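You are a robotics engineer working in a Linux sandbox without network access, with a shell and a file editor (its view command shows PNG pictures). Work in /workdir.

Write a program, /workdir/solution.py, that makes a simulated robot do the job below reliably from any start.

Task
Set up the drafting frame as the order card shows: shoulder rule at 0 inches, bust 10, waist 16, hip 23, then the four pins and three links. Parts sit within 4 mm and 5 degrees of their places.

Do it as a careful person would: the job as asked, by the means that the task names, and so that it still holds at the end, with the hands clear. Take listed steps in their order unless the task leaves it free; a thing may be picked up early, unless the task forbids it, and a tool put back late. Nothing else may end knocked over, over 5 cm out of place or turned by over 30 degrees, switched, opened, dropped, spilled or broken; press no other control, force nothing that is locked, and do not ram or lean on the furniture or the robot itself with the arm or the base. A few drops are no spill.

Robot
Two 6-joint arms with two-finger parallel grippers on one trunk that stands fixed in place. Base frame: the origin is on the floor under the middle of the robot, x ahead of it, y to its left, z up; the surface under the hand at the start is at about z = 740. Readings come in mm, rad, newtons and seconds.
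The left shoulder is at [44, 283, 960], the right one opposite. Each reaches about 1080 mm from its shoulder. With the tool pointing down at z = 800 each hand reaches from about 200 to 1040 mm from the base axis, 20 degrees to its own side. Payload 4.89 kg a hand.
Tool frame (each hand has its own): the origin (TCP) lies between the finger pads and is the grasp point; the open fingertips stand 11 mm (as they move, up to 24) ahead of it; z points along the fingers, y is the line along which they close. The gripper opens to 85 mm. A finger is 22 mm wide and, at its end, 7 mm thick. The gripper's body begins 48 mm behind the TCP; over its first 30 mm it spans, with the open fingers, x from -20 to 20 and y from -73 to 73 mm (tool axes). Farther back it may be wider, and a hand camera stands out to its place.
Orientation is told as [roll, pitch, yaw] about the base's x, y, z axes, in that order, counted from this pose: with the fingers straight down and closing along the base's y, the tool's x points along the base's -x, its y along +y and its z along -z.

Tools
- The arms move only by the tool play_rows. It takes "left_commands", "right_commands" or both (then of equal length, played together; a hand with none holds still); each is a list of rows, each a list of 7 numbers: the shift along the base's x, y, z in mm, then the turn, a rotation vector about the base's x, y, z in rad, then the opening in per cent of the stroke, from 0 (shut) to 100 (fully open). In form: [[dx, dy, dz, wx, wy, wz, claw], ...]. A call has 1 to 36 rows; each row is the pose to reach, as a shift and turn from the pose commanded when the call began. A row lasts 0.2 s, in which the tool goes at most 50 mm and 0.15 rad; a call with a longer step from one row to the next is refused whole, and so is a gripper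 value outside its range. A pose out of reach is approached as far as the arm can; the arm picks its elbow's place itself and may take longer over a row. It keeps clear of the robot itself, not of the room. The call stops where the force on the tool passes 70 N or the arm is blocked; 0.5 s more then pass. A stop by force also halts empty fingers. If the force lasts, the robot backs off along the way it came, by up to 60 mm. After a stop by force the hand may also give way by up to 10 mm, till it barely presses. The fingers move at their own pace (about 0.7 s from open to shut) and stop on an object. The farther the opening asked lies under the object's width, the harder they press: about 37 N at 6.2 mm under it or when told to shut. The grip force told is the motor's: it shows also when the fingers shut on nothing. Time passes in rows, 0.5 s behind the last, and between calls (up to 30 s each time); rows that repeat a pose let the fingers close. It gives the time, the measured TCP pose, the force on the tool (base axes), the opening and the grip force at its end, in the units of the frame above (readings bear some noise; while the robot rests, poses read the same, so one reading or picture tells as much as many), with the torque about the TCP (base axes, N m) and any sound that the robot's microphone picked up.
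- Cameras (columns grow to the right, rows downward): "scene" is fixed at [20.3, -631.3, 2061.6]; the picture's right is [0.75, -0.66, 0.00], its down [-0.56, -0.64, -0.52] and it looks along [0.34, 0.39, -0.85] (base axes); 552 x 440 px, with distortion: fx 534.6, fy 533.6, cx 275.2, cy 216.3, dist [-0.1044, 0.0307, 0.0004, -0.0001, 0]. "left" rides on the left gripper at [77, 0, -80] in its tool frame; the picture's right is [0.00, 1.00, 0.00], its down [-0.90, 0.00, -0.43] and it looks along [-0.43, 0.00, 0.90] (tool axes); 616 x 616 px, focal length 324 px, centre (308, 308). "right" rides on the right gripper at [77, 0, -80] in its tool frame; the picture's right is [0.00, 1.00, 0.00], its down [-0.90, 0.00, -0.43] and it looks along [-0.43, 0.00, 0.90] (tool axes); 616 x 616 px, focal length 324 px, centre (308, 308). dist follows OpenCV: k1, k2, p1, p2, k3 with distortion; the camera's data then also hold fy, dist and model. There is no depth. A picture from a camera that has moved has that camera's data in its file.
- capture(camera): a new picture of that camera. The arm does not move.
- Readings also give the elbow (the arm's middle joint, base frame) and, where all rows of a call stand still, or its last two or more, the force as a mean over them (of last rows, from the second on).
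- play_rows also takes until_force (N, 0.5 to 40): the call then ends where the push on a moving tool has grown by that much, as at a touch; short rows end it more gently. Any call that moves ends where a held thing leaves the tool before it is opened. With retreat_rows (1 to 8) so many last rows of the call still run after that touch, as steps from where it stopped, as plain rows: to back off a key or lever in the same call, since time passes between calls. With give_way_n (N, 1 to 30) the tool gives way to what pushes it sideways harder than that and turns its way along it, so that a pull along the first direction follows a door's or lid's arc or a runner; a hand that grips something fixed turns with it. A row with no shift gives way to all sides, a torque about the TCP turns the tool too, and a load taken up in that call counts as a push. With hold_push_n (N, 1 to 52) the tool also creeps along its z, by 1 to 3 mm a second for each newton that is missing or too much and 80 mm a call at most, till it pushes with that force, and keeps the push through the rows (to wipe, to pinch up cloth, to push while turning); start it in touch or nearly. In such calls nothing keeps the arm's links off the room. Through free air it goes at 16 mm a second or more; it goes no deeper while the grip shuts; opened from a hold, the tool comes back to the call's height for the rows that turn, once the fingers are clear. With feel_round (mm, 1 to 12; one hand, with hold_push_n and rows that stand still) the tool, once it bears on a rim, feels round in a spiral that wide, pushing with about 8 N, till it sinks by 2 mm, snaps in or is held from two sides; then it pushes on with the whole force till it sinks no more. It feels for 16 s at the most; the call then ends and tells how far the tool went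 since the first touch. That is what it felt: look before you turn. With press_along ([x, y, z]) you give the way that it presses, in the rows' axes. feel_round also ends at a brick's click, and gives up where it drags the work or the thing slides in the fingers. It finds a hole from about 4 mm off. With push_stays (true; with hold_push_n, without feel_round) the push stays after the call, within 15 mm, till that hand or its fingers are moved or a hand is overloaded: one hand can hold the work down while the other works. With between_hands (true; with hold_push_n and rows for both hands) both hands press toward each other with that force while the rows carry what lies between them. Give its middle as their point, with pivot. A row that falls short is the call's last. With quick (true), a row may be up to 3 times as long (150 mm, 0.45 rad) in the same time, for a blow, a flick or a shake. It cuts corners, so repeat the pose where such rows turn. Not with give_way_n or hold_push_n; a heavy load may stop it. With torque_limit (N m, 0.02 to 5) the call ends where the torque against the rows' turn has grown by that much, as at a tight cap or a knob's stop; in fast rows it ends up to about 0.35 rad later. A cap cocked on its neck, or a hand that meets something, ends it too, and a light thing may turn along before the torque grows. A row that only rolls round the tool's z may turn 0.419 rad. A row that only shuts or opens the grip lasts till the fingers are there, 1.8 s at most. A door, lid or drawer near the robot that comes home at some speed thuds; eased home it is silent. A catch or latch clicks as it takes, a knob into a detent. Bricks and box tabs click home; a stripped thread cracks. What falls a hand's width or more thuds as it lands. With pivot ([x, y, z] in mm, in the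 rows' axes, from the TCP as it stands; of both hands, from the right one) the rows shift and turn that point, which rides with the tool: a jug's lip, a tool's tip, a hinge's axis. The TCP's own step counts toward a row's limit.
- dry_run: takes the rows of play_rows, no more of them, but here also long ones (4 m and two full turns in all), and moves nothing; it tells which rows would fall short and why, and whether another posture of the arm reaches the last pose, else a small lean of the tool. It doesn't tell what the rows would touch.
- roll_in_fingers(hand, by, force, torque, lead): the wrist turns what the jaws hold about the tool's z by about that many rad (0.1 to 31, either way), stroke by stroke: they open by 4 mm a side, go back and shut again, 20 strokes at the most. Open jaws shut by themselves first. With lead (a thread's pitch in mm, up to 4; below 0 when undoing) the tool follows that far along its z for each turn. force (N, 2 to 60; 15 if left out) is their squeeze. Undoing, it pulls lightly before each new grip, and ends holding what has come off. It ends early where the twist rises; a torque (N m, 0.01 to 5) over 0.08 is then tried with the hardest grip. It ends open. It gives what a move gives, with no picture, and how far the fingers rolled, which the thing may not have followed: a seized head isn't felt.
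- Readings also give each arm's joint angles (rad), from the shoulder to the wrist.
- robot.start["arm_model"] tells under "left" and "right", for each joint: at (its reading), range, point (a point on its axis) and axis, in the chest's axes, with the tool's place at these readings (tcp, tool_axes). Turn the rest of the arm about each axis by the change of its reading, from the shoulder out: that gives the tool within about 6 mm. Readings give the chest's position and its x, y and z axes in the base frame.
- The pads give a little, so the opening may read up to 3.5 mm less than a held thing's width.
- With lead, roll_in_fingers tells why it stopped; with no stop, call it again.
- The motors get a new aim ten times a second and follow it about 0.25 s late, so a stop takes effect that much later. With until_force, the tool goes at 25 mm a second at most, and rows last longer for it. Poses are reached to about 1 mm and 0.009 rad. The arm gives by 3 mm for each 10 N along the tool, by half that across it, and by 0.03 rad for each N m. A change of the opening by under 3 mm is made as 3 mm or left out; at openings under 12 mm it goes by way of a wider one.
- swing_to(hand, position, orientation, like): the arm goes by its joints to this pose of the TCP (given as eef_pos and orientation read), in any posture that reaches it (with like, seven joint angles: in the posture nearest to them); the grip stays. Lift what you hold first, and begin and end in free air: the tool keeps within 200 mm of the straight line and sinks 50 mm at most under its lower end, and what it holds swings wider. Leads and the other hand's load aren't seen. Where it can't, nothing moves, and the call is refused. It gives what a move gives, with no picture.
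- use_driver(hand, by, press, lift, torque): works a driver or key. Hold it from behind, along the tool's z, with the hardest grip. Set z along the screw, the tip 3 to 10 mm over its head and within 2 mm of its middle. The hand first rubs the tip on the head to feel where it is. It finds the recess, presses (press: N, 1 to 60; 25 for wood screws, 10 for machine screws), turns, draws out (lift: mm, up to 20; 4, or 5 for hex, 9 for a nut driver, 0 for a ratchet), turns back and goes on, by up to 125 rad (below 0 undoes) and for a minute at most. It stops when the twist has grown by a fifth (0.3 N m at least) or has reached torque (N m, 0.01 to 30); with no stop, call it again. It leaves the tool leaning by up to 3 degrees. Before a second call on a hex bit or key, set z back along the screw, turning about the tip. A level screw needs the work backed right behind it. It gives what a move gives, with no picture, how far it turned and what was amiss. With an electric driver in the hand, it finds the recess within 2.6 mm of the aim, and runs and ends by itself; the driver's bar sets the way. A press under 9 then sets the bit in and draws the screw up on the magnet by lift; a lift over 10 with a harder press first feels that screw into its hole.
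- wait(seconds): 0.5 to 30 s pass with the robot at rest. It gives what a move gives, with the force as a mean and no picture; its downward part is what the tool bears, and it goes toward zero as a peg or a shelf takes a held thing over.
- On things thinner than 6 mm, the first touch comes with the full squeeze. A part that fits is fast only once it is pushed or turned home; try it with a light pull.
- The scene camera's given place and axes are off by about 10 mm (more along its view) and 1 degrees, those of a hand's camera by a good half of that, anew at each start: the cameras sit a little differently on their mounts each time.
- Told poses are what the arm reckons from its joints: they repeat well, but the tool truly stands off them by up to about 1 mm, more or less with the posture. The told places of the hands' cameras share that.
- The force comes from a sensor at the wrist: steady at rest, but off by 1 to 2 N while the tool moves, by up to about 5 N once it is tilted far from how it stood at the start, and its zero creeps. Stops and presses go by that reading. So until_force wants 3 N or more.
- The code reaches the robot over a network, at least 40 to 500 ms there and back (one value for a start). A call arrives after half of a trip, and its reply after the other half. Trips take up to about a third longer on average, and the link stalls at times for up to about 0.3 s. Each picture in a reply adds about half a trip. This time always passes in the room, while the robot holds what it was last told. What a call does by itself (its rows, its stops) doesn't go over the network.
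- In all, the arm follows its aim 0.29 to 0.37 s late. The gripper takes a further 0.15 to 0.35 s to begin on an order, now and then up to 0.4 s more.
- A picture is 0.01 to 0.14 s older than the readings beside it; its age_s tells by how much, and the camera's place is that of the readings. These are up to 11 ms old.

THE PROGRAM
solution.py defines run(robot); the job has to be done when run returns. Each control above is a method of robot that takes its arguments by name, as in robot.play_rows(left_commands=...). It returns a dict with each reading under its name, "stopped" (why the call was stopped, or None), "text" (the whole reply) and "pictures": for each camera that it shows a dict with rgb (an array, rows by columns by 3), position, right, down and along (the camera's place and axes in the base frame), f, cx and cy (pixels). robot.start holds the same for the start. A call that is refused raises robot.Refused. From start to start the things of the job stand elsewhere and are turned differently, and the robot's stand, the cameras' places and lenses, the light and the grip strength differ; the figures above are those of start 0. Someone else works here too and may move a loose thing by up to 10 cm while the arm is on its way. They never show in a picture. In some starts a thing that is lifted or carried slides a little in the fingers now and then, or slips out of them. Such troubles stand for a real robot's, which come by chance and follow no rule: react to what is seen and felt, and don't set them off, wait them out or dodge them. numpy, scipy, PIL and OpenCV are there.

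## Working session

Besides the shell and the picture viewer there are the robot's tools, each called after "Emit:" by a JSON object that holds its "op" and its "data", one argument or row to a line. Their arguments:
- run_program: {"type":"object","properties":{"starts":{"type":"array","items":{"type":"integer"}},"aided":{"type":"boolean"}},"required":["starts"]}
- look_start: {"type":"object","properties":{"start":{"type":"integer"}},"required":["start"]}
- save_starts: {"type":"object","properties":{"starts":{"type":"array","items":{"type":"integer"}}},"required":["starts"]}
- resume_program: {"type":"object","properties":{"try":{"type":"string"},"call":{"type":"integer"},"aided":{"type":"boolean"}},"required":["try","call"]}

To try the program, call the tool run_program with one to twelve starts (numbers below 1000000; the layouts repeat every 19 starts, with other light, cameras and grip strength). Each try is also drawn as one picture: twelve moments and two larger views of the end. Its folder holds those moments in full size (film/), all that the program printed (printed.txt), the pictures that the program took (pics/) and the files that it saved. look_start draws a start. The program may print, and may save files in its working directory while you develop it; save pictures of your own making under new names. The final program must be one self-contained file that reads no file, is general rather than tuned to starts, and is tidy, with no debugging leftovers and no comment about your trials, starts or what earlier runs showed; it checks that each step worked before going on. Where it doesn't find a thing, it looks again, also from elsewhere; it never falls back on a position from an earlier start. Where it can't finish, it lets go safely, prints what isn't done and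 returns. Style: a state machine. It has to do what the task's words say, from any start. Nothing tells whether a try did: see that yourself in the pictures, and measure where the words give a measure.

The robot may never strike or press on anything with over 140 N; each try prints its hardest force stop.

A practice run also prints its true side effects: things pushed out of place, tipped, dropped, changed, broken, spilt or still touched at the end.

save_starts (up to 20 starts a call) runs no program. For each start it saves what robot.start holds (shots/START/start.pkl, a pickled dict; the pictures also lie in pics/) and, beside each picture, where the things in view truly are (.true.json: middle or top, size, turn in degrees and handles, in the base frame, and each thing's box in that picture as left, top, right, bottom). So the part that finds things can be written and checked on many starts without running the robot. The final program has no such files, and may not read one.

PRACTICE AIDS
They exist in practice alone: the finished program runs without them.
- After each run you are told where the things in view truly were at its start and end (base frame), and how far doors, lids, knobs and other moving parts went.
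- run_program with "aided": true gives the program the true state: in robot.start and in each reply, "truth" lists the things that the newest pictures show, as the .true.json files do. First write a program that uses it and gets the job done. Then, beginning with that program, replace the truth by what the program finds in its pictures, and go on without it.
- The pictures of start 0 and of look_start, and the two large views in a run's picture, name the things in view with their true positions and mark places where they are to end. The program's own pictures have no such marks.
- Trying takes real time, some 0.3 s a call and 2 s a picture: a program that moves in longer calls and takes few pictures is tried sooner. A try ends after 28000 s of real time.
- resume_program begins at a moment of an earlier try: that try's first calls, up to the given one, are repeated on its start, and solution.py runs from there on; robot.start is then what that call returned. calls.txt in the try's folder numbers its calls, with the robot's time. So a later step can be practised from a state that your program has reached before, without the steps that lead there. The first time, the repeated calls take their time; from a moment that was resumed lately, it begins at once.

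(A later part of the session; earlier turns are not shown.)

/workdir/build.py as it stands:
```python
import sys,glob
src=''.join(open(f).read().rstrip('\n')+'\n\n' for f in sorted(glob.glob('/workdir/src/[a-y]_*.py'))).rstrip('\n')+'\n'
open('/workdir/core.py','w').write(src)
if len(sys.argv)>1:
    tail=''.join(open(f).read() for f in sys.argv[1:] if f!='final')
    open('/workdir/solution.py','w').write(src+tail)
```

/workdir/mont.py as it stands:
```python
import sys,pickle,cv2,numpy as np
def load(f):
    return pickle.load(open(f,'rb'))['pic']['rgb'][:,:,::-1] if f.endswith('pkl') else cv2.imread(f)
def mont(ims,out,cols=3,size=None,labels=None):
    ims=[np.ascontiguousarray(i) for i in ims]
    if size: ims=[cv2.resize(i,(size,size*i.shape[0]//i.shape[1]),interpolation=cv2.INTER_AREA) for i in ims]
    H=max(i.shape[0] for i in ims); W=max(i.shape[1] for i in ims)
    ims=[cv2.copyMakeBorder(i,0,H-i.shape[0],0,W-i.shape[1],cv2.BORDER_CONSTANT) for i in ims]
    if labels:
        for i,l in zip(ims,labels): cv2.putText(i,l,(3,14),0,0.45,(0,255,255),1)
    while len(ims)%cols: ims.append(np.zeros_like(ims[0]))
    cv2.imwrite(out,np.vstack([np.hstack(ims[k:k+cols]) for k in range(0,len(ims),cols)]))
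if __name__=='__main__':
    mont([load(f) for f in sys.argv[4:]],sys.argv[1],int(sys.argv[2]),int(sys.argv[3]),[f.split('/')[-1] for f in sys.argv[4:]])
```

View /workdir/tmp/m1.png

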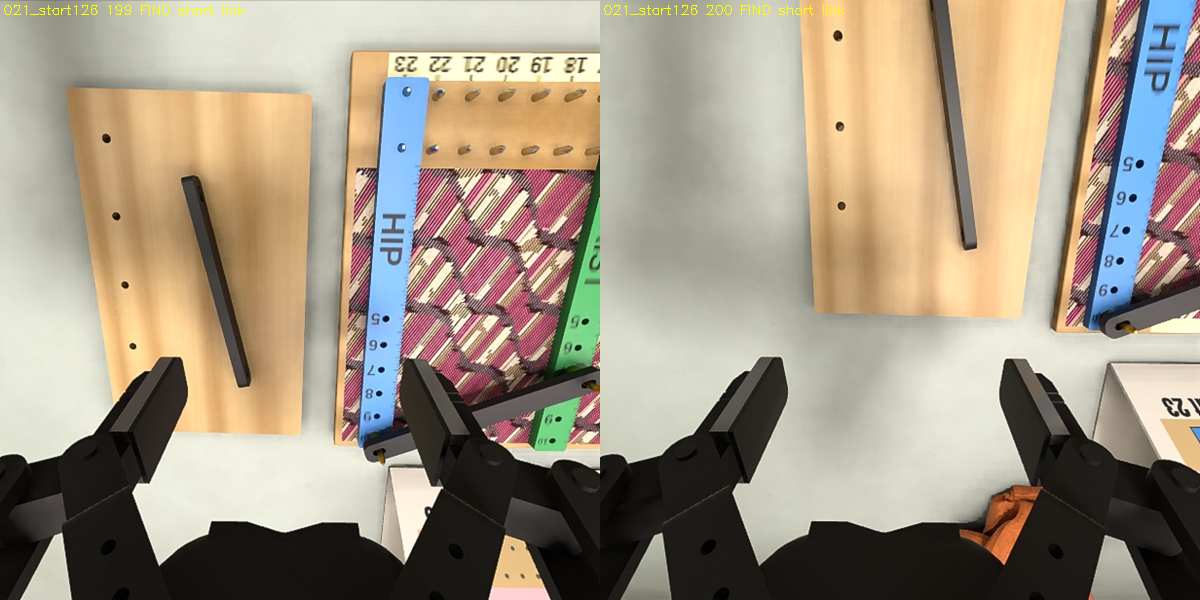

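View /workdir/tmp/m.png

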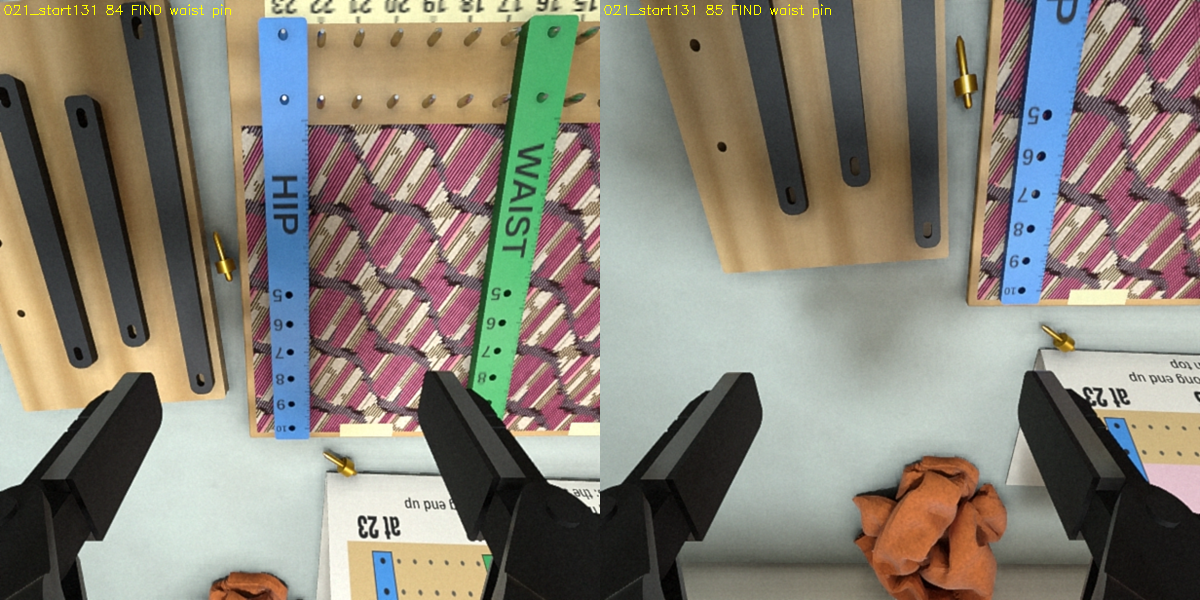

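```bash
cd /workdir && cat t34.py; echo ----; cat t43.py; echo ----; cat off.py; echo; cat t46.py
```

```text
from off import *
import sys,core
def fs(F): return ' '.join('%s:%d/%.2f' % (n, F.seen(n), F.support(n)) for n in np.unique(F.names))
run,n,name=sys.argv[1].split(':'); vs=[rload(run,int(n)+k) for k in (0,1)]; B=vs[0].B
p,q=[v.on_level(v.centre+(0,-87),B.table()+15) for v in vs]; centre=(p+q)/2
sought=list((B.rules if name in B.rules else B.links).values()); part=next(x for x in sought if x.name.startswith(name))
for x in sought:
    if not x.placed: x.pose=None
print([t for t in vs[1].d['truth'] if part.name in t['name']])
_f=core.fit
def f(sh,v,g,sp,*a,**k):
    F=_f(sh,v,g,sp,*a,**k)
    if sh is part.shape and (sp[0]!=6 or F.merit()>0 and len(sys.argv)>2): print(sp[0],pp(g),'->',pp(F.pose),fs(F),F.merit(),'%.2f'%sh.evidence(F))
    return F
core.fit=f
t=time.time(); B.update_slabs(vs,centre,part); print(None if part.pose is None else pp(part.pose),time.time()-t)
----
import os; os.environ['OMP_NUM_THREADS']=os.environ['OPENBLAS_NUM_THREADS']='1'
from off import *
import sys,core
from multiprocessing import Pool
cv2.setNumThreads(1)
def fs(F): return ' '.join('%s:%d/%.2f' % (n, F.seen(n), F.support(n)) for n in np.unique(F.names))
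def one(a):
    run,n,name=a.split(':'); vs=[rload(run,int(n)+k) for k in (0,1)]; B=vs[0].B
    p,q=[v.on_level(v.centre+(0,-87),B.table()+15) for v in vs]; centre=(p+q)/2
    sought=list((B.rules if name in B.rules else B.links).values()); part=next(x for x in sought if x.name.startswith(name))
    for x in sought:
        if not x.placed: x.pose=None
    out=[a+' '+str([(t['centre'],t['yaw'],t['tilt']) for t in vs[0].d['truth'] if part.name in t['name']])]
    _f=B.fit_slab
    def f(p,v,place,rolls):
        F=_f(p,v,place,rolls)
        if p is part and p.shape.evidence(F)>0.5 and F.merit()>60:
            out.append('   %d %s %s m%d ev%.2f col%.2f gap %.1f'%(rolls!=[0],pp(F.pose),fs(F),F.merit(),p.shape.evidence(F),colour_share(p,v,F.pose),depth_outside(B.obstacles([p]),moved(F.pose,outline_points(p))).min()))
        return F
    B.fit_slab=f; B.update_slabs(vs,centre,part); return '\n'.join(out)
for r in Pool(2).imap(one,sys.argv[1:]): print(r)
----
import pickle,json,glob,cv2,numpy as np,time
import core as C
from core import *
from mont import mont
np.set_printoptions(suppress=True,linewidth=200,precision=2)
HE=pickle.load(open('tmp/he0.pkl','rb'))
def vload(f,side,corr=True):
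    d=pickle.load(open(f,'rb')); v=View(d['pic'],d['r'].get(side+'_finger_gap',85.)); v.rgb=d['pic']['rgb']
    if corr: v.remount(twist(HE[side][:6]))
    return v
def draw(view,shape,pose,im=None,k=1,col=(0,255,0)):
    if im is None: im=cv2.resize(np.ascontiguousarray(view.image.astype(np.uint8)[:,:,::-1]),None,fx=k,fy=k,interpolation=cv2.INTER_CUBIC)
    for e in shape.edges(view,pose):
        if len(e.points)==0: continue
        px,d=view.project(moved(pose,e.points))
        for (u,v),dd in zip(px,d):
            if dd>10: cv2.circle(im,(int(round((u+.5)*k-.5)),int(round((v+.5)*k-.5))),0,col,-1)
    return im
def pp(p): return '%s rpy %s'%(np.round(p[:3,3],1),np.round(Rotation.from_matrix(p[:3,:3]).as_euler('xyz',degrees=True),2))
def rload(run,n):
    if not run.startswith('runs'): run=sorted(glob.glob('runs/%s*'%run))[0]
    d=pickle.load(open('%s/v%03d.pkl'%(run,n),'rb')); pic=dict(d['pic']); pic['rgb']=cv2.imdecode(pic['jpg'],1)
    v=View(pic,d['gap']); v.told=d['told']; v.remount(d['corr']); v.d=d; v.rgb=pic['rgb']
    B=Bench(); named={t.name:t for t in B.things()}
    for name,pose,placed in d['things']:
        if name=='pin': t=Thing('pin','pin',PIN); B.pins.append(t)
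        else: t=named[name]
        t.pose,t.placed=pose,placed
    v.B=B
    return v
def shape_of(B,name): return PIN if name=='pin' else next(t.shape for t in B.things() if t.name==name)

from off import *
v=rload('runs/020_start120',113); B=v.B
class R: start=pickle.load(open('shots/6/start.pkl','rb'))
P=Planner(B,{s:Arm(R,s) for s in ('right','left')})
for n,l in B.links.items():
    print(n,[np.round(place_of(inverse(B.board.pose)@s.pose)).tolist() for s in P.resting_sites(l)])
```

```bash
cd /workdir && cat src/b_vision.py
```

```text
# ------------------------------------------------------------------ colours

def chroma(rgb):
    """Red and blue against green, as log ratios, which light and shade leave alone."""
    logs = np.log(np.asarray(rgb, np.float32) + 6)
    return logs[..., 0] - logs[..., 1], logs[..., 2] - logs[..., 1]


def unglared(rgb):
    """Colours without most of the white that glare adds to a glossy part."""
    white = rgb.min(axis=-1, keepdims=True)
    return rgb - np.clip(white - 45, 0, 0.6 * white)


def is_cloth(rgb):
    red, blue = chroma(rgb)
    return ramp(red, 0.25, 0.4) * ramp(blue, -0.05, 0.05) * ramp(red - blue, 0.05, 0.2)


def is_wood(rgb):
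    red, blue = chroma(rgb)
    return ramp(red - blue, 0.2, 0.35) * ramp(blue, -0.08, -0.18) * ramp(blue, -1.1, -0.85)


def is_green(rgb):
    red, blue = chroma(unglared(rgb))
    return ramp(red, -0.25, -0.45) * ramp(blue, -0.1, -0.25)


def is_blue(rgb):
    red, blue = chroma(unglared(rgb))
    return ramp(red, -0.2, -0.35) * ramp(blue, 0.1, 0.25)


def is_yellow(rgb):
    red, blue = chroma(unglared(rgb))
    return ramp(blue, -0.55, -0.85) * ramp(red, -0.15, -0.02) * ramp(red + 0.35 * blue, 0.04, -0.06)


def is_brass(rgb):
    red, blue = chroma(rgb)
    return np.maximum(ramp(blue, -0.65, -0.95) * ramp(red, -0.15, 0.0) * ramp(red, 0.75, 0.6), is_yellow(rgb))


def is_glare(rgb):
    """Bright, and white or pale yellow."""
    red, blue = chroma(rgb)
    return ramp(rgb[..., 1], 170, 200) * ramp(red, 0.16, 0.11) * ramp(red - blue, -0.02, 0.0)


def is_grey(rgb):
    red, blue = chroma(rgb)
    return ramp(np.abs(red) + np.abs(blue), 0.4, 0.25)


def is_white(image):
    """Grey and brighter than the rest of the picture's grey."""
    grey, light = is_grey(image), image.min(axis=-1)
    usual = np.median(light[(grey > 0.5) & (light >= np.median(light))], overwrite_input=True)
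    return grey * ramp(light / np.nan_to_num(usual, nan=255.0), 0.5, 1.5)


def is_dark(image):
    """Without a tint, and much darker than the bright parts of the picture."""
    red = image[..., 0]
    return ramp(np.hypot(*chroma(image)), 0.3, 0.15) * ramp(red / max(np.percentile(red, 90), 1.0), 0.72, 0.56)


def is_tray(image):
    """Anything that is not the bare table."""
    return np.maximum(1 - is_grey(image), is_dark(image))


# An edge test takes the colours just inside and just outside an edge and tells how well they fit.

def brighter_inside(inner, outer):
    return ramp((inner.min(axis=-1) + 10) / (outer.min(axis=-1) + 10), 1.02, 1.15)


def darker_inside(inner, outer):
    return ramp((outer.max(axis=-1) + 10) / (inner.max(axis=-1) + 10), 1.05, 1.25)


def link_edge(inner, outer):
    """A link is darker than the wood and the table, and greyer than the cloth."""
    tint, outer_tint = np.hypot(*chroma(inner)), np.hypot(*chroma(outer))
    unlike = np.maximum(darker_inside(inner, outer), ramp(outer_tint - tint, 0.05, 0.2))
    return unlike * (0.15 + 0.85 * ramp(tint, 0.3, 0.15))


def slot_edge(inner, outer):
    return is_grey(outer)


def any_edge(inner, outer):
    return np.ones(inner.shape[:-1])


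def cloth_edge(inner, outer):
    return is_wood(outer) * (1 - 0.9 * is_wood(inner))


def pin_edge(inner, outer):
    """Brass looks yellow, but nearly black in the hand's shade and white where it glares."""
    shade = ramp((outer.max(axis=-1) + 10) / (inner.max(axis=-1) + 10), 1.3, 2.2) * (inner[..., 0] > inner[..., 2])
    yellower = ramp(chroma(outer)[1] - chroma(inner)[1], 0.2, 0.5) * (inner[..., 0] > inner[..., 1])
    glare = is_glare(inner) * (1 - is_glare(outer))
    return np.maximum(is_brass(inner), 0.6 * np.max([shade, yellower, glare], axis=0)) * (1 - 0.7 * is_brass(outer))


def tray_edge(inner, outer):
    return is_grey(outer) * (1 - is_grey(inner))


def rule_edge(colour, inner, outer):
    """Where glare has washed the colour out, brightness still counts for a little."""
    washed = ramp(inner.min(axis=-1), 150, 190) * brighter_inside(inner, outer)
    return np.maximum(colour(inner), 0.3 * washed) * (1 - 0.8 * colour(outer))


# ------------------------------------------------------------------ pictures

class View:
    """A picture with its camera's pose and a mask of the hand that carries the camera."""

    def __init__(self, picture, gap):
        self.image = cv2.GaussianBlur(picture["rgb"].astype(np.float32), (0, 0), 0.7)
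        axes = np.column_stack([picture["right"], picture["down"], picture["along"]])
        self.told = shift(*picture["position"])
        self.told[:3, :3] = Rotation.from_matrix(axes).as_matrix()
        self.focal = picture["f"]
        self.centre = np.array([picture["cx"], picture["cy"]]) - 0.5
        self.gap = gap
        self.remount(np.eye(4), margin=40)

    def remount(self, correction, margin=4):
        """Correct the told camera pose, and mask the hand with a margin in pixels."""
        self.pose = self.told @ correction
        self.eye = place_of(self.pose)
        self.tool = self.told @ inverse(CAMERA_MOUNT)
        hand = np.zeros(self.image.shape[:2], np.uint8)
        for corners, _ in hand_solids(self.gap):
            hand |= self.outline(moved(self.tool, corners.reshape(-1, 3)))
        self.open = 1 - cv2.dilate(hand, np.ones((2 * margin + 1,) * 2, np.uint8))
        self.open[:3] = self.open[-3:] = self.open[:, :3] = self.open[:, -3:] = 0

    def project(self, points):
        """The pixels of points, and their depths."""
        local = (points - self.eye) @ self.pose[:3, :3]
        depth = local[..., 2]
        pixels = local[..., :2] / np.maximum(depth, 1.0)[..., None] * self.focal + self.centre
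        return np.clip(pixels, -2e4, 2e4), depth

    def outline(self, corners):
        """A mask of the pixels that a convex solid covers."""
        mask = np.zeros(self.image.shape[:2], np.uint8)
        pixels, depth = self.project(corners)
        if depth.min() > 8:
            cv2.fillConvexPoly(mask, cv2.convexHull(pixels.round().astype(np.int32)), 1)
        return mask

    def without(self, boxes):
        """The same view with some boxes masked out."""
        view = copy.copy(self)
        for box in boxes:
            view.open = view.open & ~self.outline(moved(box.pose, (box.half + 1.5) * CORNERS))
        return view

    def on_level(self, pixels, height, pose=None):
        """Where the rays through pixels meet a level plane."""
        pose = self.pose if pose is None else pose
        flat = (np.asarray(pixels, float) - self.centre) / self.focal
        rays = np.concatenate([flat, np.ones_like(flat[..., :1])], axis=-1) @ pose[:3, :3].T
        return pose[:3, 3] + rays * ((height - pose[2, 3]) / rays[..., 2])[..., None]

    def sees(self, points):
        pixels, depth = self.project(points)
        return (depth > 10) & (sampled(self.open, pixels[None], cv2.INTER_NEAREST)[0] > 0)


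def sampled(image, pixels, how=cv2.INTER_LINEAR):
    return cv2.remap(image, pixels.astype(np.float32), None, how)


def disc(size):
    return cv2.getStructuringElement(cv2.MORPH_ELLIPSE, (size, size))


def along_sight(view, pose, rise):
    """A pose that is so much higher and looks the same in a view."""
    sight = view.eye - place_of(pose)
    return shift(*(sight * rise / sight[2])) @ pose


class Chart:
    """A level rectangle of the table, on which pictures are laid flat; rows run along x."""

    def __init__(self, centre, half, step):
        self.step = step
        self.corner = np.asarray(centre, float) - (half[0], half[1], 0)
        rows, columns = np.meshgrid(np.arange(int(2 * half[0] / step)),
                                    np.arange(int(2 * half[1] / step)), indexing="ij")
        self.points = self.point(rows, columns)

    def point(self, row, column):
        return self.corner + self.step * np.stack([row, column, 0 * row], axis=-1)

    def lay(self, view, image):
        pixels, depth = view.project(self.points)
        seen = (sampled(view.open, pixels, cv2.INTER_NEAREST) > 0) & (depth > 10)
        return sampled(image, pixels), seen

    def merge(self, views, colour):
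        """The mean of a colour test over the views, and where any of them looked."""
        total = count = 0.0
        for view in views:
            value, seen = self.lay(view, colour(view.image).astype(np.float32))
            total, count = total + value * seen, count + seen
        return (total / np.maximum(count, 1)).astype(np.float32), (count > 0).astype(np.float32)


def find_rectangles(chart, value, seen, size, angles, count=1, band=9.0, coverage=0.8):
    """Places where a rectangle of this size stands out in a chart: (score, pose), best first."""
    length, width, rim = (max(1, int(round(mm / chart.step))) for mm in (size[0], size[1], band))
    layers = np.dstack([value * seen, seen]).astype(np.float32)
    side = int(np.hypot(*value.shape)) + 1
    middle = (np.array(value.shape[::-1]) - 1) / 2
    found = []
    for angle in angles:
        cos, sin = np.cos(angle), np.sin(angle)
        to_chart = np.array([[cos, sin, 0.0], [-sin, cos, 0.0]])
        to_chart[:, 2] = middle - to_chart[:, :2] @ (side / 2, side / 2)
        turned = cv2.warpAffine(layers, to_chart, (side, side),
                                flags=cv2.INTER_LINEAR | cv2.WARP_INVERSE_MAP)
        inside, flank, cap = (cv2.blur(turned, box, borderType=cv2.BORDER_CONSTANT)
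                              for box in ((width - 1, length - 1), (rim, length), (width, rim)))
        flanks = sum(np.roll(flank, way * ((width + rim) // 2 + 1), axis=1) for way in (-1, 1))
        caps = sum(np.roll(cap, way * ((length + rim) // 2 + 1), axis=0) for way in (-1, 1))
        means = [sums[..., 0] / np.maximum(sums[..., 1], 0.1) for sums in (inside, flanks, caps)]
        score = (means[0] - (means[1] + means[2]) / 2) * ramp(inside[..., 1], 0.1, coverage)
        for _ in range(count):
            _, best, _, (column, row) = cv2.minMaxLoc(score)
            x, y = to_chart @ (column, row, 1)
            found.append((best, shift(*chart.point(y, x)) @ spin("z", angle)))
            score[max(row - length // 2, 0):row + length // 2,
                  max(column - width // 2, 0):column + width // 2 + 1] = 0
    kept = []
    for score, pose in sorted(found, key=lambda item: -item[0]):
        offsets = [np.abs(place_of(inverse(other) @ pose)[:2]) for _, other in kept]
        if len(kept) < count and all((offset > (size[0] / 2, 0.75 * size[1])).any() for offset in offsets):
            kept.append((score, pose))
    return kept


# ------------------------------------------------------------------ camera calibration

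def cloth_matches(views, chart, half, search):
    """Pixel pairs (view, pixel, other view, pixel) that show the same spot of the cloth."""
    maps = []
    for view in views:
        image, seen = chart.lay(view, cv2.GaussianBlur(view.image, (0, 0), 0.8 * chart.step))
        cloth = cv2.morphologyEx((is_cloth(image) > 0.5).astype(np.uint8), cv2.MORPH_CLOSE,
                                 np.ones((int(32 / chart.step) | 1,) * 2, np.uint8))
        usable = cv2.erode(cloth * seen, np.ones((2 * half + 1,) * 2, np.uint8), borderValue=0)
        light = np.log(image[..., 1] + 10)
        light -= cv2.GaussianBlur(light, (0, 0), 6 / chart.step)
        maps.append((cv2.GaussianBlur(light, (0, 0), 0.8 / chart.step), usable))
    wide = half + search
    spots = itertools.product(*(range(wide, n - wide, int(26 / chart.step)) for n in chart.points.shape[:2]))
    pairs = []
    for (row, column), (a, b) in itertools.product(spots, itertools.combinations(range(len(views)), 2)):
        if not (maps[a][1][row, column] and maps[b][1][row, column]):
            continue
        patch = maps[a][0][row - half:row + half + 1, column - half:column + half + 1]
        window = maps[b][0][row - wide:row + wide + 1, column - wide:column + wide + 1]
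        match = cv2.matchTemplate(window, patch, cv2.TM_CCOEFF_NORMED)
        _, best, _, (j, i) = cv2.minMaxLoc(match)
        if best < 0.6 or not (0 < i < 2 * search and 0 < j < 2 * search):
            continue
        top = match[i - 1:i + 2, j - 1:j + 2].astype(float)
        slope = np.array([top[2, 1] - top[0, 1], top[1, 2] - top[1, 0]]) / 2
        mixed = (top[2, 2] + top[0, 0] - top[0, 2] - top[2, 0]) / 4
        curve = [[top[2, 1] + top[0, 1] - 2 * best, mixed], [mixed, top[1, 2] + top[1, 0] - 2 * best]]
        fine = np.clip(-np.linalg.lstsq(curve, slope, rcond=None)[0], -1, 1)
        other = chart.point(row + i - search + fine[0], column + j - search + fine[1])
        pairs.append((a, *views[a].project(chart.points[row, column])[0], b, *views[b].project(other)[0]))
    return np.array(pairs).reshape(-1, 6)


def calibrate(views, spot):
    """How a hand's camera really sits, from views of the cloth around a spot.

    Returns the correction of its told pose, the cloth's height and the error left in mm.
    """
    unknowns = np.array([0, 0, 0, 0, 0, 0, spot[2]], float)

    def mismatch(values, pairs):
        ends = np.zeros((2, len(pairs), 3))
        for number, view in enumerate(views):
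            pose = view.told @ twist(values[:6])
            for end in (0, 1):
                own = pairs[:, 3 * end] == number
                ends[end, own] = view.on_level(pairs[own, 3 * end + 1:3 * end + 3], values[6], pose)
        return (ends[0] - ends[1])[:, :2].ravel()

    for step, half, search in ((1.5, 16, 22), (0.7, 20, 6), (0.5, 24, 3)):
        pairs = cloth_matches(views, Chart((*spot[:2], unknowns[6]), (200, 220), step), half, search)
        if len(pairs) < 40:
            return np.eye(4), spot[2], np.inf
        for scale in (6 * step, 2 * step, 0.5 * step):
            unknowns = least_squares(mismatch, unknowns, loss="cauchy", f_scale=scale, args=(pairs,),
                                     x_scale=[1, 1, 1, 0.005, 0.005, 0.005, 1]).x
        for view in views:
            view.remount(twist(unknowns[:6]))
    error = np.median(np.hypot(*mismatch(unknowns, pairs).reshape(-1, 2).T))
    return twist(unknowns[:6]), unknowns[6], error


# ------------------------------------------------------------------ shapes and their outlines

# A picture is smeared along an edge by so many mm each way, which blots out the cloth's pattern.
Edge = namedtuple("Edge", "name points tangents outward test smear", defaults=[0.0])
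ENDS = ("near end", "far end")


def flat_edge(name, points, outward, height, test):
    """An edge in a plane of constant z, from its points and outward directions in that plane."""
    points, outward = np.asarray(points, float), np.asarray(outward, float)
    outward = np.column_stack([np.broadcast_to(outward, points.shape), np.zeros(len(points))])
    return Edge(name, np.column_stack([points, np.full(len(points), height)]),
                np.cross([0, 0, 1], outward), outward, test)


def line_edge(name, start, end, outward, height, test, spacing=3.0):
    count = max(int(np.hypot(end[0] - start[0], end[1] - start[1]) / spacing), 2)
    return flat_edge(name, np.linspace(start, end, count), outward, height, test)


def hole_edge(name, x, y, height, test, stretch=0.0):
    angles = (np.arange(14) + 0.25) * 2 * np.pi / 14
    outward = np.column_stack([np.cos(angles), np.sin(angles)])
    points = (x, y) + HOLE_RADIUS * outward + np.sign(outward) * (stretch, 0)
    return flat_edge(name, points, outward, height, test)


class Slab:
    """A flat part, its origin in its middle, with marks such as holes on its top."""

    enough = 0.5

    def __init__(self, size, colour, test, marks, corner=3.5, use_foot=True, smear=0.0):
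        self.half = np.array(size) / 2
        self.colour, self.marks, self.use_foot = colour, marks, use_foot
        x, y, z = self.half
        self.rims = []
        for way in (-1, 1):
            side = line_edge("side", (corner - x, way * y), (x - corner, way * y), (0, way), z, test)
            end = line_edge(ENDS[way > 0], (way * x, corner - y), (way * x, y - corner), (way, 0), z, test, y / 9)
            self.rims += [side._replace(smear=smear), end._replace(smear=smear / 3)]

    def edges(self, view, pose):
        """The edges that the view shows: the foot of a rim where its wall faces the camera."""
        eye = moved(inverse(pose), view.eye)
        shown = list(self.marks)
        for rim in self.rims:
            facing = unit(eye - rim.points[0]) @ rim.outward[0]
            if facing < 0.02:
                shown.append(rim)
            elif self.use_foot:
                shown.append(rim._replace(points=rim.points * (1, 1, -1)))
        return shown

    def evidence(self, found):
        """How well a fit is borne out: by the sides, and by the ends and holes in view."""
        shares = [found.support(*names) for names in (["side"], ["hole"], ENDS) if found.seen(*names) > 5]
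        return (min(shares) + np.mean(shares)) / 2 if len(shares) > 1 else 0.0

    def boxes(self, pose):
        return [Box(pose, self.half)]


class BoardShape:
    """The drafting board, its origin in the middle of its top: the scale strip and the cloth."""

    def __init__(self, ticks):
        (near, far), (right, left) = SCALE_X, SCALE_Y
        self.marks = [line_edge("scale", (far, right + 2), (far, left - 2), (1, 0), 0, brighter_inside),
                      line_edge("cloth", (CLOTH_X[0], CLOTH_Y[0]), (CLOTH_X[0], CLOTH_Y[1]), (-1, 0), 0, cloth_edge)]
        for way, scale_y, cloth_y in zip((-1, 1), SCALE_Y, CLOTH_Y):
            self.marks += [
                line_edge("end", (near + 2, scale_y), (far - 2, scale_y), (0, way), 0, brighter_inside, 1.0),
                line_edge("cloth", (CLOTH_X[0], cloth_y), (CLOTH_X[1] - 15, cloth_y), (0, way), 0, cloth_edge)]
            if ticks:
                points = [(far - back, station_y(inch) + 0.7 * way)
                          for inch in range(24) for back in (0.9, 1.5, 2.1, 2.7)]
                self.marks.append(flat_edge("ticks", points, (0, way), 0, darker_inside))

    def edges(self, view, pose):
        return self.marks

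    def boxes(self, pose):
        """The board itself and its rows of studs."""
        row = np.array([HOLE_RADIUS, station_y(0) + HOLE_RADIUS, STUD_HEIGHT / 2])
        return ([Box(raised(pose, -BOARD_SIZE[2] / 2), np.array(BOARD_SIZE) / 2)]
                + [Box(pose @ shift(x, 0, STUD_HEIGHT / 2), row) for x in STUD_X])


class PinShape:
    """A pin, its origin in the middle of its collar and its z along its long end."""

    enough = 0.42

    def __init__(self):
        angles = np.arange(36) * np.pi / 18
        self.around = np.column_stack([np.cos(angles), np.sin(angles)])
        profiles = (((-PIN_SHORT, 1.5), (2 - PIN_SHORT, 3), (-PIN_COLLAR, 3)),
                    ((-PIN_COLLAR, PIN_RADIUS), (PIN_COLLAR, PIN_RADIUS)),
                    ((PIN_COLLAR, 3), (PIN_LONG - 4.5, 3), (PIN_LONG, 1)))
        self.solids = [np.array([(*(radius * way), z) for z, radius in profile for way in self.around])
                       for profile in profiles]

    def hulls(self, view, pose):
        """For each of its three pieces, the corners of the outline: (points, pixels)."""
        hulls = []
        for points in self.solids:
            pixels = view.project(moved(pose, points))[0].astype(np.float32)
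            order = cv2.convexHull(pixels, returnPoints=False).ravel()
            hulls.append((points[order], pixels[order]))
        return hulls

    def edges(self, view, pose):
        """Its outline, and within that the collar's rim and the shaft on the camera's side."""
        if view.project(place_of(pose))[1] < PIN_LONG + 10:
            return []
        hulls = self.hulls(view, pose)
        eye = moved(inverse(pose), view.eye)
        front = 2 if eye[2] > 0 else 0

        def beside(points, pieces):
            return np.array([all(cv2.pointPolygonTest(hulls[n][1], (float(u), float(v)), True) < -1.5 for n in pieces)
                             for u, v in view.project(moved(pose, points))[0]], bool)

        shown = []
        for piece, (corners, pixels) in enumerate(hulls):
            spans = np.roll(corners, -1, axis=0) - corners
            lengths = np.linalg.norm(np.roll(pixels, -1, axis=0) - pixels, axis=1)
            along = np.interp(np.arange(0.5, lengths.sum(), 2.0), np.r_[0, lengths.cumsum()],
                              np.arange(len(corners) + 1))
            index = np.minimum(along.astype(int), len(corners) - 1)
            points = corners[index] + spans[index] * (along - index)[:, None]
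            outward = unit(np.cross(spans[index], points - eye))
            outward *= np.sign(np.sum(outward * (points - corners.mean(axis=0)), axis=1))[:, None]
            free = beside(points, {0, 1, 2} - {piece})
            tip = (piece != 1) & (np.hypot(points[:, 0], points[:, 1]) < 2.8)
            for name, chosen, test in (("collar" if piece == 1 else "shaft", free & ~tip, pin_edge),
                                       ("tip", free & tip, pin_edge),
                                       ("inner", ~free & (piece == front), any_edge)):
                shown.append(Edge(name, points[chosen], unit(spans[index])[chosen], outward[chosen], test))
        rim = flat_edge("inner", PIN_RADIUS * self.around, self.around, np.sign(eye[2]) * PIN_COLLAR, any_edge)
        chosen = (np.sum(unit(eye - rim.points) * rim.outward, axis=1) > 0.25) & beside(rim.points, [front])
        return shown + [Edge("inner", rim.points[chosen], rim.tangents[chosen], rim.outward[chosen], any_edge)]

    def evidence(self, found):
        shares = [found.support(name) for name in ("collar", "shaft", "tip", "inner") if found.seen(name) > 3]
        return np.mean(shares) if len(shares) > 1 else 0.0

    def boxes(self, pose):
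        return [Box(pose, np.array([PIN_RADIUS, PIN_RADIUS, PIN_COLLAR])),
                Box(pose @ shift(z=(PIN_LONG - PIN_SHORT) / 2), np.array([3, 3, (PIN_LONG + PIN_SHORT) / 2]))]


def rule_shape(colour):
    holes = [hole_edge("hole", x, 0, RULE_SIZE[2] / 2, darker_inside)
             for x in (*RULE_STUD_HOLES, *RULE_PIN_HOLES.values())]
    test = brighter_inside if colour is is_white else functools.partial(rule_edge, colour)
    return Slab(RULE_SIZE, colour, test, holes, use_foot=False)


def link_shape(span):
    slots = [hole_edge(end, way * span / 2, 0, LINK_HEIGHT / 2, slot_edge, stretch=3.0)
             for way, end in zip((-1, 1), ENDS)]
    return Slab((span + 2 * LINK_OVERHANG, LINK_WIDTH, LINK_HEIGHT), is_dark, link_edge, slots,
                corner=5.0, smear=4.0)


def tray_shape(size, holes=()):
    """A tray's holes are sharper than its rim, so they count four times."""
    marks = 4 * [hole_edge("hole", x, y, size[2] / 2, darker_inside) for x, y in holes]
    return Slab(size, is_tray, tray_edge, marks)


RULE_COLOURS = {"shoulder": is_white, "bust": is_yellow, "waist": is_green, "hip": is_blue}
PIN = PinShape()
ROUGH_BOARD, BOARD = BoardShape(ticks=False), BoardShape(ticks=True)
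RULE_TRAY, LINK_TRAY = tray_shape(RULE_TRAY_SIZE), tray_shape(LINK_TRAY_SIZE, LINK_TRAY_HOLES)


# ------------------------------------------------------------------ fitting shapes to pictures

Traces = namedtuple("Traces", "names points normals targets found scale")


def trace_edges(shape, pose, view, reach, blockers):
    """Look across each visible edge point, up to reach mm, for the edge in the picture."""
    edges = [edge for edge in shape.edges(view, pose) if len(edge.points)]
    if not edges:
        return None
    owner = np.concatenate([np.full(len(edge.points), n) for n, edge in enumerate(edges)])
    points = moved(pose, np.vstack([edge.points for edge in edges]))
    visible = view.sees(points) & ~hidden_by(blockers, view.eye, points)
    if visible.sum() < 4:
        return None
    owner, points = owner[visible], points[visible]
    pixels, depth = view.project(points)
    along, out = (view.project(points + 0.2 * np.vstack(ways)[visible] @ pose[:3, :3].T)[0] - pixels
                  for ways in ([edge.tangents for edge in edges], [edge.outward for edge in edges]))
    normals = unit(along[:, ::-1] * (1, -1))
    normals *= np.where(np.sum(normals * out, axis=1) < 0, -1, 1)[:, None]
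    scale = view.focal / depth
    limit = np.clip(reach * scale, 2.0, 45.0)[:, None]
    steps = np.arange(-2 * int(limit.max()) - 7, 2 * int(limit.max()) + 8) / 2
    across = pixels[:, None] + steps[None, :, None] * normals[:, None]
    smears = 5 * along * np.array([edge.smear for edge in edges])[owner, None]
    colours = np.mean([sampled(view.image, across + share * smears[:, None])
                       for share in (np.linspace(-1, 1, 9) if smears.any() else [0])], axis=0)
    change = np.linalg.norm(colours[:, 6:-2] - colours[:, 2:-6], axis=-1)
    inner, outer, steps = colours[:, :-8], colours[:, 8:], steps[4:-4]
    fitting = np.zeros(change.shape)
    for number in np.unique(owner):
        fitting[owner == number] = edges[number].test(inner[owner == number], outer[owner == number])
    contrast = change / (np.linalg.norm(inner + outer, axis=-1) / 2 + 40)
    peak = np.zeros(change.shape, bool)
    peak[:, 1:-1] = (change[:, 1:-1] >= change[:, :-2]) & (change[:, 1:-1] > change[:, 2:])
    usable = peak & (contrast > 0.05) & (fitting > 0.1) & (np.abs(steps) <= limit)
    merit = usable * np.sqrt(contrast) * fitting * np.exp(-0.7 * (steps / limit) ** 2)
    best, each = np.clip(merit.argmax(axis=1), 1, len(steps) - 2), np.arange(len(points))
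    before, top, after = (change[each, best + k] for k in (-1, 0, 1))
    offset = steps[best] + np.clip(0.25 * (before - after) / np.minimum(before - 2 * top + after, -1e-6), -1, 1)
    names = np.array([edge.name for edge in edges])[owner]
    return Traces(names, moved(inverse(pose), points), normals, pixels + offset[:, None] * normals,
                  merit.max(axis=1) > 0, scale)


def edge_errors(traces, pose, view):
    pixels, depth = view.project(moved(pose, traces.points))
    return np.sum(traces.normals * (pixels - traces.targets), axis=1), pixels, depth


class Fit:
    """A fitted pose, with the name of each edge point in view and whether the pictures bear it out."""

    def __init__(self, pose, names, hits):
        self.pose, self.names, self.hits = pose, names, hits

    def hits_on(self, names):
        return self.hits[np.isin(self.names, names)] if names else self.hits

    def seen(self, *names):
        return len(self.hits_on(names))

    def support(self, *names):
        return self.hits_on(names).sum() / max(self.seen(*names), 1)

    def merit(self):
        return int(self.hits.sum() - (~self.hits).sum())


def fit(shape, views, guess, spread, reach, blockers=(), pivot=None):
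    """Fit a shape's edges to the views.

    spread: how far off the guess may be, along and about the axes of the pivot frame.
    reach: how far off the edges may lie at first.
    """
    pivot = guess if pivot is None else pivot
    within = inverse(pivot) @ guess
    pose, step, stiffness = guess, np.zeros(6), 1 / np.square(spread)
    reaches = [reach * 0.55 ** k for k in range(8) if reach * 0.55 ** k > 1.0] + [1.0, 1.0]
    for reach in reaches:
        traced = [(view, traces) for view in views
                  for traces in [trace_edges(shape, pose, view, reach, blockers)] if traces]
        for share in (1.5, 0.9, 0.6):
            normal, gradient = np.diag(stiffness), stiffness * step
            for view, traces in traced:
                error, pixels, depth = edge_errors(traces, pose, view)
                cut = share * np.maximum(reach * traces.scale, 2.5)
                weight = traces.found * np.clip(1 - (error / cut) ** 2, 0, 1) ** 2
                inward = -np.sum(traces.normals * (pixels - view.centre), axis=1)
                pull = np.column_stack([view.focal * traces.normals, inward]) / depth[:, None]
                pull = pull @ view.pose[:3, :3].T @ pivot[:3, :3]
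                lever = moved(inverse(pivot) @ pose, traces.points) - step[:3]
                rows = np.hstack([pull, np.cross(lever, pull)])
                normal = normal + rows.T @ (rows * weight[:, None])
                gradient = gradient + rows.T @ (weight * error)
            step = step - np.linalg.solve(normal, gradient)
            pose = pivot @ twist(step) @ within
    names, hits = [np.array([], str)], [np.array([], bool)]
    for view, traces in traced:
        names.append(traces.names)
        hits.append(traces.found & (np.abs(edge_errors(traces, pose, view)[0]) < np.maximum(0.6 * traces.scale, 1.1)))
    return Fit(pose, np.concatenate(names), np.concatenate(hits))
```

```bash
cd /workdir && python3 build.py && python3 t34.py 021_start126:199:short | cut -c1-220 | tail -60
```

```text
0.1 [ 755.3 -619.3  754.7] rpy [ 85.94   0.   155.  ] -> [ 755.3 -619.3  754.7] rpy [ 85.94   0.   155.  ] far end:28/0.00 near end:23/0.00 side:136/0.00 -187 0.00
0.1 [ 720.7 -390.6  767.7] rpy [-22.92   0.    10.  ] -> [ 721.1 -393.1  757.7] rpy [54.1  -0.05 11.13] far end:46/0.15 near end:30/0.20 side:229/0.75 65 0.32
0.1 [ 720.7 -390.6  767.7] rpy [22.92  0.   10.  ] -> [ 720.9 -391.9  765.1] rpy [81.55  0.17 11.11] far end:46/0.13 near end:29/0.17 side:227/0.67 26 0.28
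0.1 [ 720.7 -390.6  767.7] rpy [-45.84   0.    10.  ] -> [ 720.9 -391.7  760.9] rpy [-90.04   5.47   9.45] far end:46/0.09 near end:25/0.04 side:226/0.65 7 0.22
0.1 [ 720.7 -390.6  767.7] rpy [45.84  0.   10.  ] -> [ 720.4 -388.9  764.7] rpy [98.55  0.08 11.14] far end:46/0.24 near end:29/0.31 side:226/0.99 185 0.45
0.1 [ 720.7 -390.6  767.7] rpy [-85.94   0.    10.  ] -> [ 721.2 -393.3  764.8] rpy [-105.98    0.18   11.02] far end:46/0.43 near end:29/0.31 side:227/0.96 190 0.53
0.1 [ 720.7 -390.6  767.7] rpy [85.94  0.   10.  ] -> [ 720.4 -388.9  764.7] rpy [98.63  0.09 11.15] far end:46/0.24 near end:29/0.34 side:226/0.98 185 0.46
4 [ 722.5 -393.1  764.8] rpy [-105.99    0.23   11.07] -> [ 722.4 -393.1  764.8] rpy [-106.04    0.22   11.06] far end:46/0.50 near end:30/0.37 side:228/0.96 200 0.57
4 [ 722.5 -393.1  764.8] rpy [-105.99    0.23   11.07] -> [ 722.4 -393.1  764.8] rpy [-106.      0.21   11.06] far end:46/0.52 near end:30/0.37 side:228/0.96 202 0.58
4 [ 722.5 -393.1  764.8] rpy [-105.99    0.23   11.07] -> [ 722.4 -393.1  764.8] rpy [-106.      0.22   11.06] far end:46/0.52 near end:30/0.37 side:228/0.96 202 0.58
4 [ 722.5 -393.1  759.4] rpy [ 0.    0.   11.07] -> [ 722.1 -394.5  762. ] rpy [-0.06 -0.02 11.19] far end:46/0.35 near end:30/0.23 side:229/0.49 -35 0.35
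2.5 [ 722.4 -393.1  759.4] rpy [ 0.    0.   11.06] -> [ 722.1 -394.5  762. ] rpy [-0.06 -0.02 11.19] far end:46/0.33 near end:30/0.27 side:229/0.49 -33 0.35
0.1 [ 587.8 -495.9  767.7] rpy [-22.92   0.   172.5 ] -> [ 585.8 -510.4  759.4] rpy [-24.65  -3.59 176.21] near end:46/0.00 side:127/0.39 -75 0.10
0.1 [ 587.8 -495.9  767.7] rpy [ 22.92   0.   172.5 ] -> [ 586.1 -508.7  765.3] rpy [ 17.47  -3.01 176.63] near end:46/0.00 side:123/0.38 -75 0.10
0.1 [ 587.8 -495.9  767.7] rpy [-45.84   0.   172.5 ] -> [ 586.  -509.3  756.7] rpy [-43.42  -4.12 175.87] near end:46/0.00 side:129/0.37 -79 0.09
0.1 [ 587.8 -495.9  767.7] rpy [ 45.84   0.   172.5 ] -> [ 585.9 -509.7  763.8] rpy [ 49.44  -3.36 176.39] near end:46/0.00 side:125/0.38 -75 0.10
0.1 [ 587.8 -495.9  767.7] rpy [-85.94   0.   172.5 ] -> [ 588.2 -492.8  769.6] rpy [-80.51  -2.4  177.04] near end:46/0.17 side:126/0.29 -82 0.20
0.1 [ 587.8 -495.9  767.7] rpy [ 85.94   0.   172.5 ] -> [ 587.1 -500.7  766.1] rpy [123.36  -4.83 175.52] near end:46/0.46 side:126/0.29 -58 0.33
0.1 [ 743.4 -601.1  767.7] rpy [-22.92   0.   172.5 ] -> [ 743.4 -601.1  767.7] rpy [-22.92   0.   172.5 ] far end:23/0.00 near end:23/0.00 side:132/0.00 -178 0.00
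0.1 [ 743.4 -601.1  767.7] rpy [ 22.92   0.   172.5 ] -> [ 743.4 -601.1  767.7] rpy [ 22.92   0.   172.5 ] far end:21/0.00 near end:23/0.00 side:141/0.00 -185 0.00
0.1 [ 743.4 -601.1  767.7] rpy [-45.84   0.   172.5 ] -> [ 743.4 -601.1  767.7] rpy [-45.84   0.   172.5 ] far end:21/0.00 near end:23/0.00 side:118/0.00 -162 0.00
0.1 [ 743.4 -601.1  767.7] rpy [ 45.84   0.   172.5 ] -> [ 743.4 -601.1  767.7] rpy [ 45.84   0.   172.5 ] far end:21/0.00 near end:24/0.00 side:139/0.00 -184 0.00
0.1 [ 743.4 -601.1  767.7] rpy [-85.94   0.   172.5 ] -> [ 743.4 -601.1  767.7] rpy [-85.94   0.   172.5 ] far end:22/0.00 near end:23/0.00 side:118/0.00 -163 0.00
0.1 [ 743.4 -601.1  767.7] rpy [ 85.94   0.   172.5 ] -> [ 743.4 -601.1  767.7] rpy [ 85.94   0.   172.5 ] far end:23/0.00 near end:27/0.00 side:139/0.00 -189 0.00
0.1 [ 925.3 -238.4  767.7] rpy [-22.92   0.    27.5 ] -> [ 924.3 -236.5  768.3] rpy [-50.67   0.14  27.64] near end:46/0.41 side:136/0.20 -90 0.25
0.1 [ 925.3 -238.4  767.7] rpy [22.92  0.   27.5 ] -> [ 925.  -237.8  764. ] rpy [17.94  3.86 27.08] near end:46/0.30 side:143/0.13 -125 0.17
0.1 [ 925.3 -238.4  767.7] rpy [-45.84   0.    27.5 ] -> [ 924.3 -236.6  768.1] rpy [-53.31   0.46  27.57] near end:46/0.41 side:138/0.22 -84 0.27
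0.1 [ 925.3 -238.4  767.7] rpy [45.84  0.   27.5 ] -> [ 924.5 -236.8  763. ] rpy [41.79  5.03 29.96] near end:46/0.26 side:149/0.15 -127 0.18
0.1 [ 925.3 -238.4  767.7] rpy [-85.94   0.    27.5 ] -> [ 922.4 -232.9  755.1] rpy [-101.45   -1.06   29.81] far end:7/0.00 near end:46/0.30 side:155/0.21 -116 0.22
0.1 [ 925.3 -238.4  767.7] rpy [85.94  0.   27.5 ] -> [ 923.3 -234.6  764. ] rpy [95.19  4.97 30.42] near end:46/0.22 side:139/0.18 -115 0.19
0.1 [ 722.3 -388.3  780.7] rpy [-22.92   0.    10.  ] -> [ 722.  -386.5  790.4] rpy [-9.48 -0.13 11.07] far end:46/0.07 near end:23/0.00 side:219/0.48 -72 0.15
0.1 [ 722.3 -388.3  780.7] rpy [22.92  0.   10.  ] -> [ 722.2 -387.6  781.8] rpy [74.99  0.09 11.16] far end:46/0.15 near end:23/0.30 side:222/0.47 -53 0.27
0.1 [ 722.3 -388.3  780.7] rpy [-45.84   0.    10.  ] -> [ 723.3 -394.   761.6] rpy [-107.76    3.99    9.86] far end:46/0.61 near end:30/0.27 side:228/0.76 114 0.54
0.1 [ 722.3 -388.3  780.7] rpy [45.84  0.   10.  ] -> [ 722.2 -387.6  781.6] rpy [75.43  0.12 11.13] far end:46/0.17 near end:23/0.30 side:222/0.47 -51 0.28
0.1 [ 722.3 -388.3  780.7] rpy [-85.94   0.    10.  ] -> [ 722.3 -388.1  782.1] rpy [-106.24    0.25   11.18] far end:46/0.15 near end:23/0.57 side:223/0.48 -36 0.34
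0.1 [ 722.3 -388.3  780.7] rpy [85.94  0.   10.  ] -> [ 723.2 -393.   764.5] rpy [122.3   -0.17  11.2 ] far end:46/0.13 near end:30/0.17 side:229/0.96 155 0.35
4 [ 720.7 -393.5  764.5] rpy [122.32  -0.05  11.18] -> [ 720.7 -393.5  764.5] rpy [122.43  -0.02  11.17] far end:46/0.02 near end:30/0.23 side:227/0.96 149 0.32
4 [ 720.7 -393.5  764.5] rpy [122.32  -0.05  11.18] -> [ 720.7 -393.5  764.5] rpy [122.33  -0.04  11.17] far end:46/0.02 near end:30/0.23 side:227/0.96 149 0.32
4 [ 720.7 -393.5  764.5] rpy [122.32  -0.05  11.18] -> [ 720.7 -393.5  764.5] rpy [122.33  -0.05  11.18] far end:46/0.02 near end:30/0.23 side:227/0.96 149 0.32
4 [ 720.7 -393.5  759.4] rpy [ 0.    0.   11.18] -> [ 722.1 -394.5  762. ] rpy [-0.06 -0.02 11.18] far end:46/0.37 near end:30/0.23 side:229/0.49 -33 0.36
2.5 [ 720.7 -393.5  759.4] rpy [ 0.    0.   11.17] -> [ 721.5 -393.7  759.3] rpy [-0.    0.01 11.15] far end:46/0.22 near end:30/0.33 side:229/0.24 -157 0.24
0.1 [ 746.6 -591.4  780.7] rpy [-22.92   0.   172.5 ] -> [ 746.6 -591.4  780.7] rpy [-22.92   0.   172.5 ] far end:14/0.00 near end:23/0.00 side:128/0.00 -165 0.00
0.1 [ 746.6 -591.4  780.7] rpy [ 22.92   0.   172.5 ] -> [ 746.6 -591.4  780.7] rpy [ 22.92   0.   172.5 ] far end:14/0.00 near end:23/0.00 side:136/0.00 -173 0.00
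0.1 [ 746.6 -591.4  780.7] rpy [-45.84   0.   172.5 ] -> [ 746.6 -591.4  780.7] rpy [-45.84   0.   172.5 ] far end:14/0.00 near end:23/0.00 side:118/0.00 -155 0.00
0.1 [ 746.6 -591.4  780.7] rpy [ 45.84   0.   172.5 ] -> [ 746.6 -591.4  780.7] rpy [ 45.84   0.   172.5 ] far end:16/0.00 near end:23/0.00 side:135/0.00 -174 0.00
0.1 [ 746.6 -591.4  780.7] rpy [-85.94   0.   172.5 ] -> [ 746.6 -591.4  780.7] rpy [-85.94   0.   172.5 ] far end:17/0.00 near end:23/0.00 side:118/0.00 -158 0.00
0.1 [ 746.6 -591.4  780.7] rpy [ 85.94   0.   172.5 ] -> [ 746.6 -591.4  780.7] rpy [ 85.94   0.   172.5 ] far end:18/0.00 near end:25/0.00 side:134/0.00 -177 0.00
0.1 [ 587.1 -485.7  780.7] rpy [-22.92   0.   172.5 ] -> [ 587.1 -485.9  794.6] rpy [-31.6   -0.62 178.25] near end:42/0.10 side:106/0.31 -74 0.15
0.1 [ 587.1 -485.7  780.7] rpy [ 22.92   0.   172.5 ] -> [ 587.4 -483.4  786.8] rpy [ 27.16   1.36 172.93] near end:46/0.07 side:112/0.02 -148 0.03
0.1 [ 587.1 -485.7  780.7] rpy [-45.84   0.   172.5 ] -> [ 586.9 -486.6  789.6] rpy [-46.69  -1.56 177.61] near end:46/0.11 side:108/0.31 -78 0.16
0.1 [ 587.1 -485.7  780.7] rpy [ 45.84   0.   172.5 ] -> [ 586.3 -492.   790.3] rpy [ 54.48  -2.85 176.77] near end:46/0.09 side:109/0.31 -79 0.14
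0.1 [ 587.1 -485.7  780.7] rpy [-85.94   0.   172.5 ] -> [ 586.6 -489.1  777.6] rpy [-88.13  -3.48 176.29] near end:46/0.13 side:117/0.30 -81 0.17
0.1 [ 587.1 -485.7  780.7] rpy [ 85.94   0.   172.5 ] -> [ 586.1 -493.2  786.5] rpy [ 84.81  -2.89 176.72] near end:46/0.00 side:112/0.31 -88 0.08
0.1 [ 924.5 -245.6  780.7] rpy [-22.92   0.    27.5 ] -> [ 924.4 -245.3  786.7] rpy [-55.61   1.36  29.25] near end:46/0.39 side:122/0.11 -104 0.18
0.1 [ 924.5 -245.6  780.7] rpy [22.92  0.   27.5 ] -> [ 924.4 -245.4  786.2] rpy [22.28  0.72 26.64] near end:46/0.33 side:115/0.09 -111 0.15
0.1 [ 924.5 -245.6  780.7] rpy [-45.84   0.    27.5 ] -> [ 923.6 -243.9  780.8] rpy [-60.35  -0.33  26.96] near end:46/0.33 side:122/0.19 -92 0.22
0.1 [ 924.5 -245.6  780.7] rpy [45.84  0.   27.5 ] -> [ 924.9 -246.3  780.8] rpy [56.41  0.62 27.  ] near end:46/0.39 side:128/0.10 -112 0.17
0.1 [ 924.5 -245.6  780.7] rpy [-85.94   0.    27.5 ] -> [ 923.1 -242.9  776. ] rpy [-91.76   0.41  28.75] near end:46/0.43 side:139/0.14 -105 0.22
0.1 [ 924.5 -245.6  780.7] rpy [85.94  0.   27.5 ] -> [ 923.4 -243.5  781. ] rpy [93.39 -0.87 25.84] near end:46/0.39 side:135/0.14 -107 0.20
None 4.61452317237854
```

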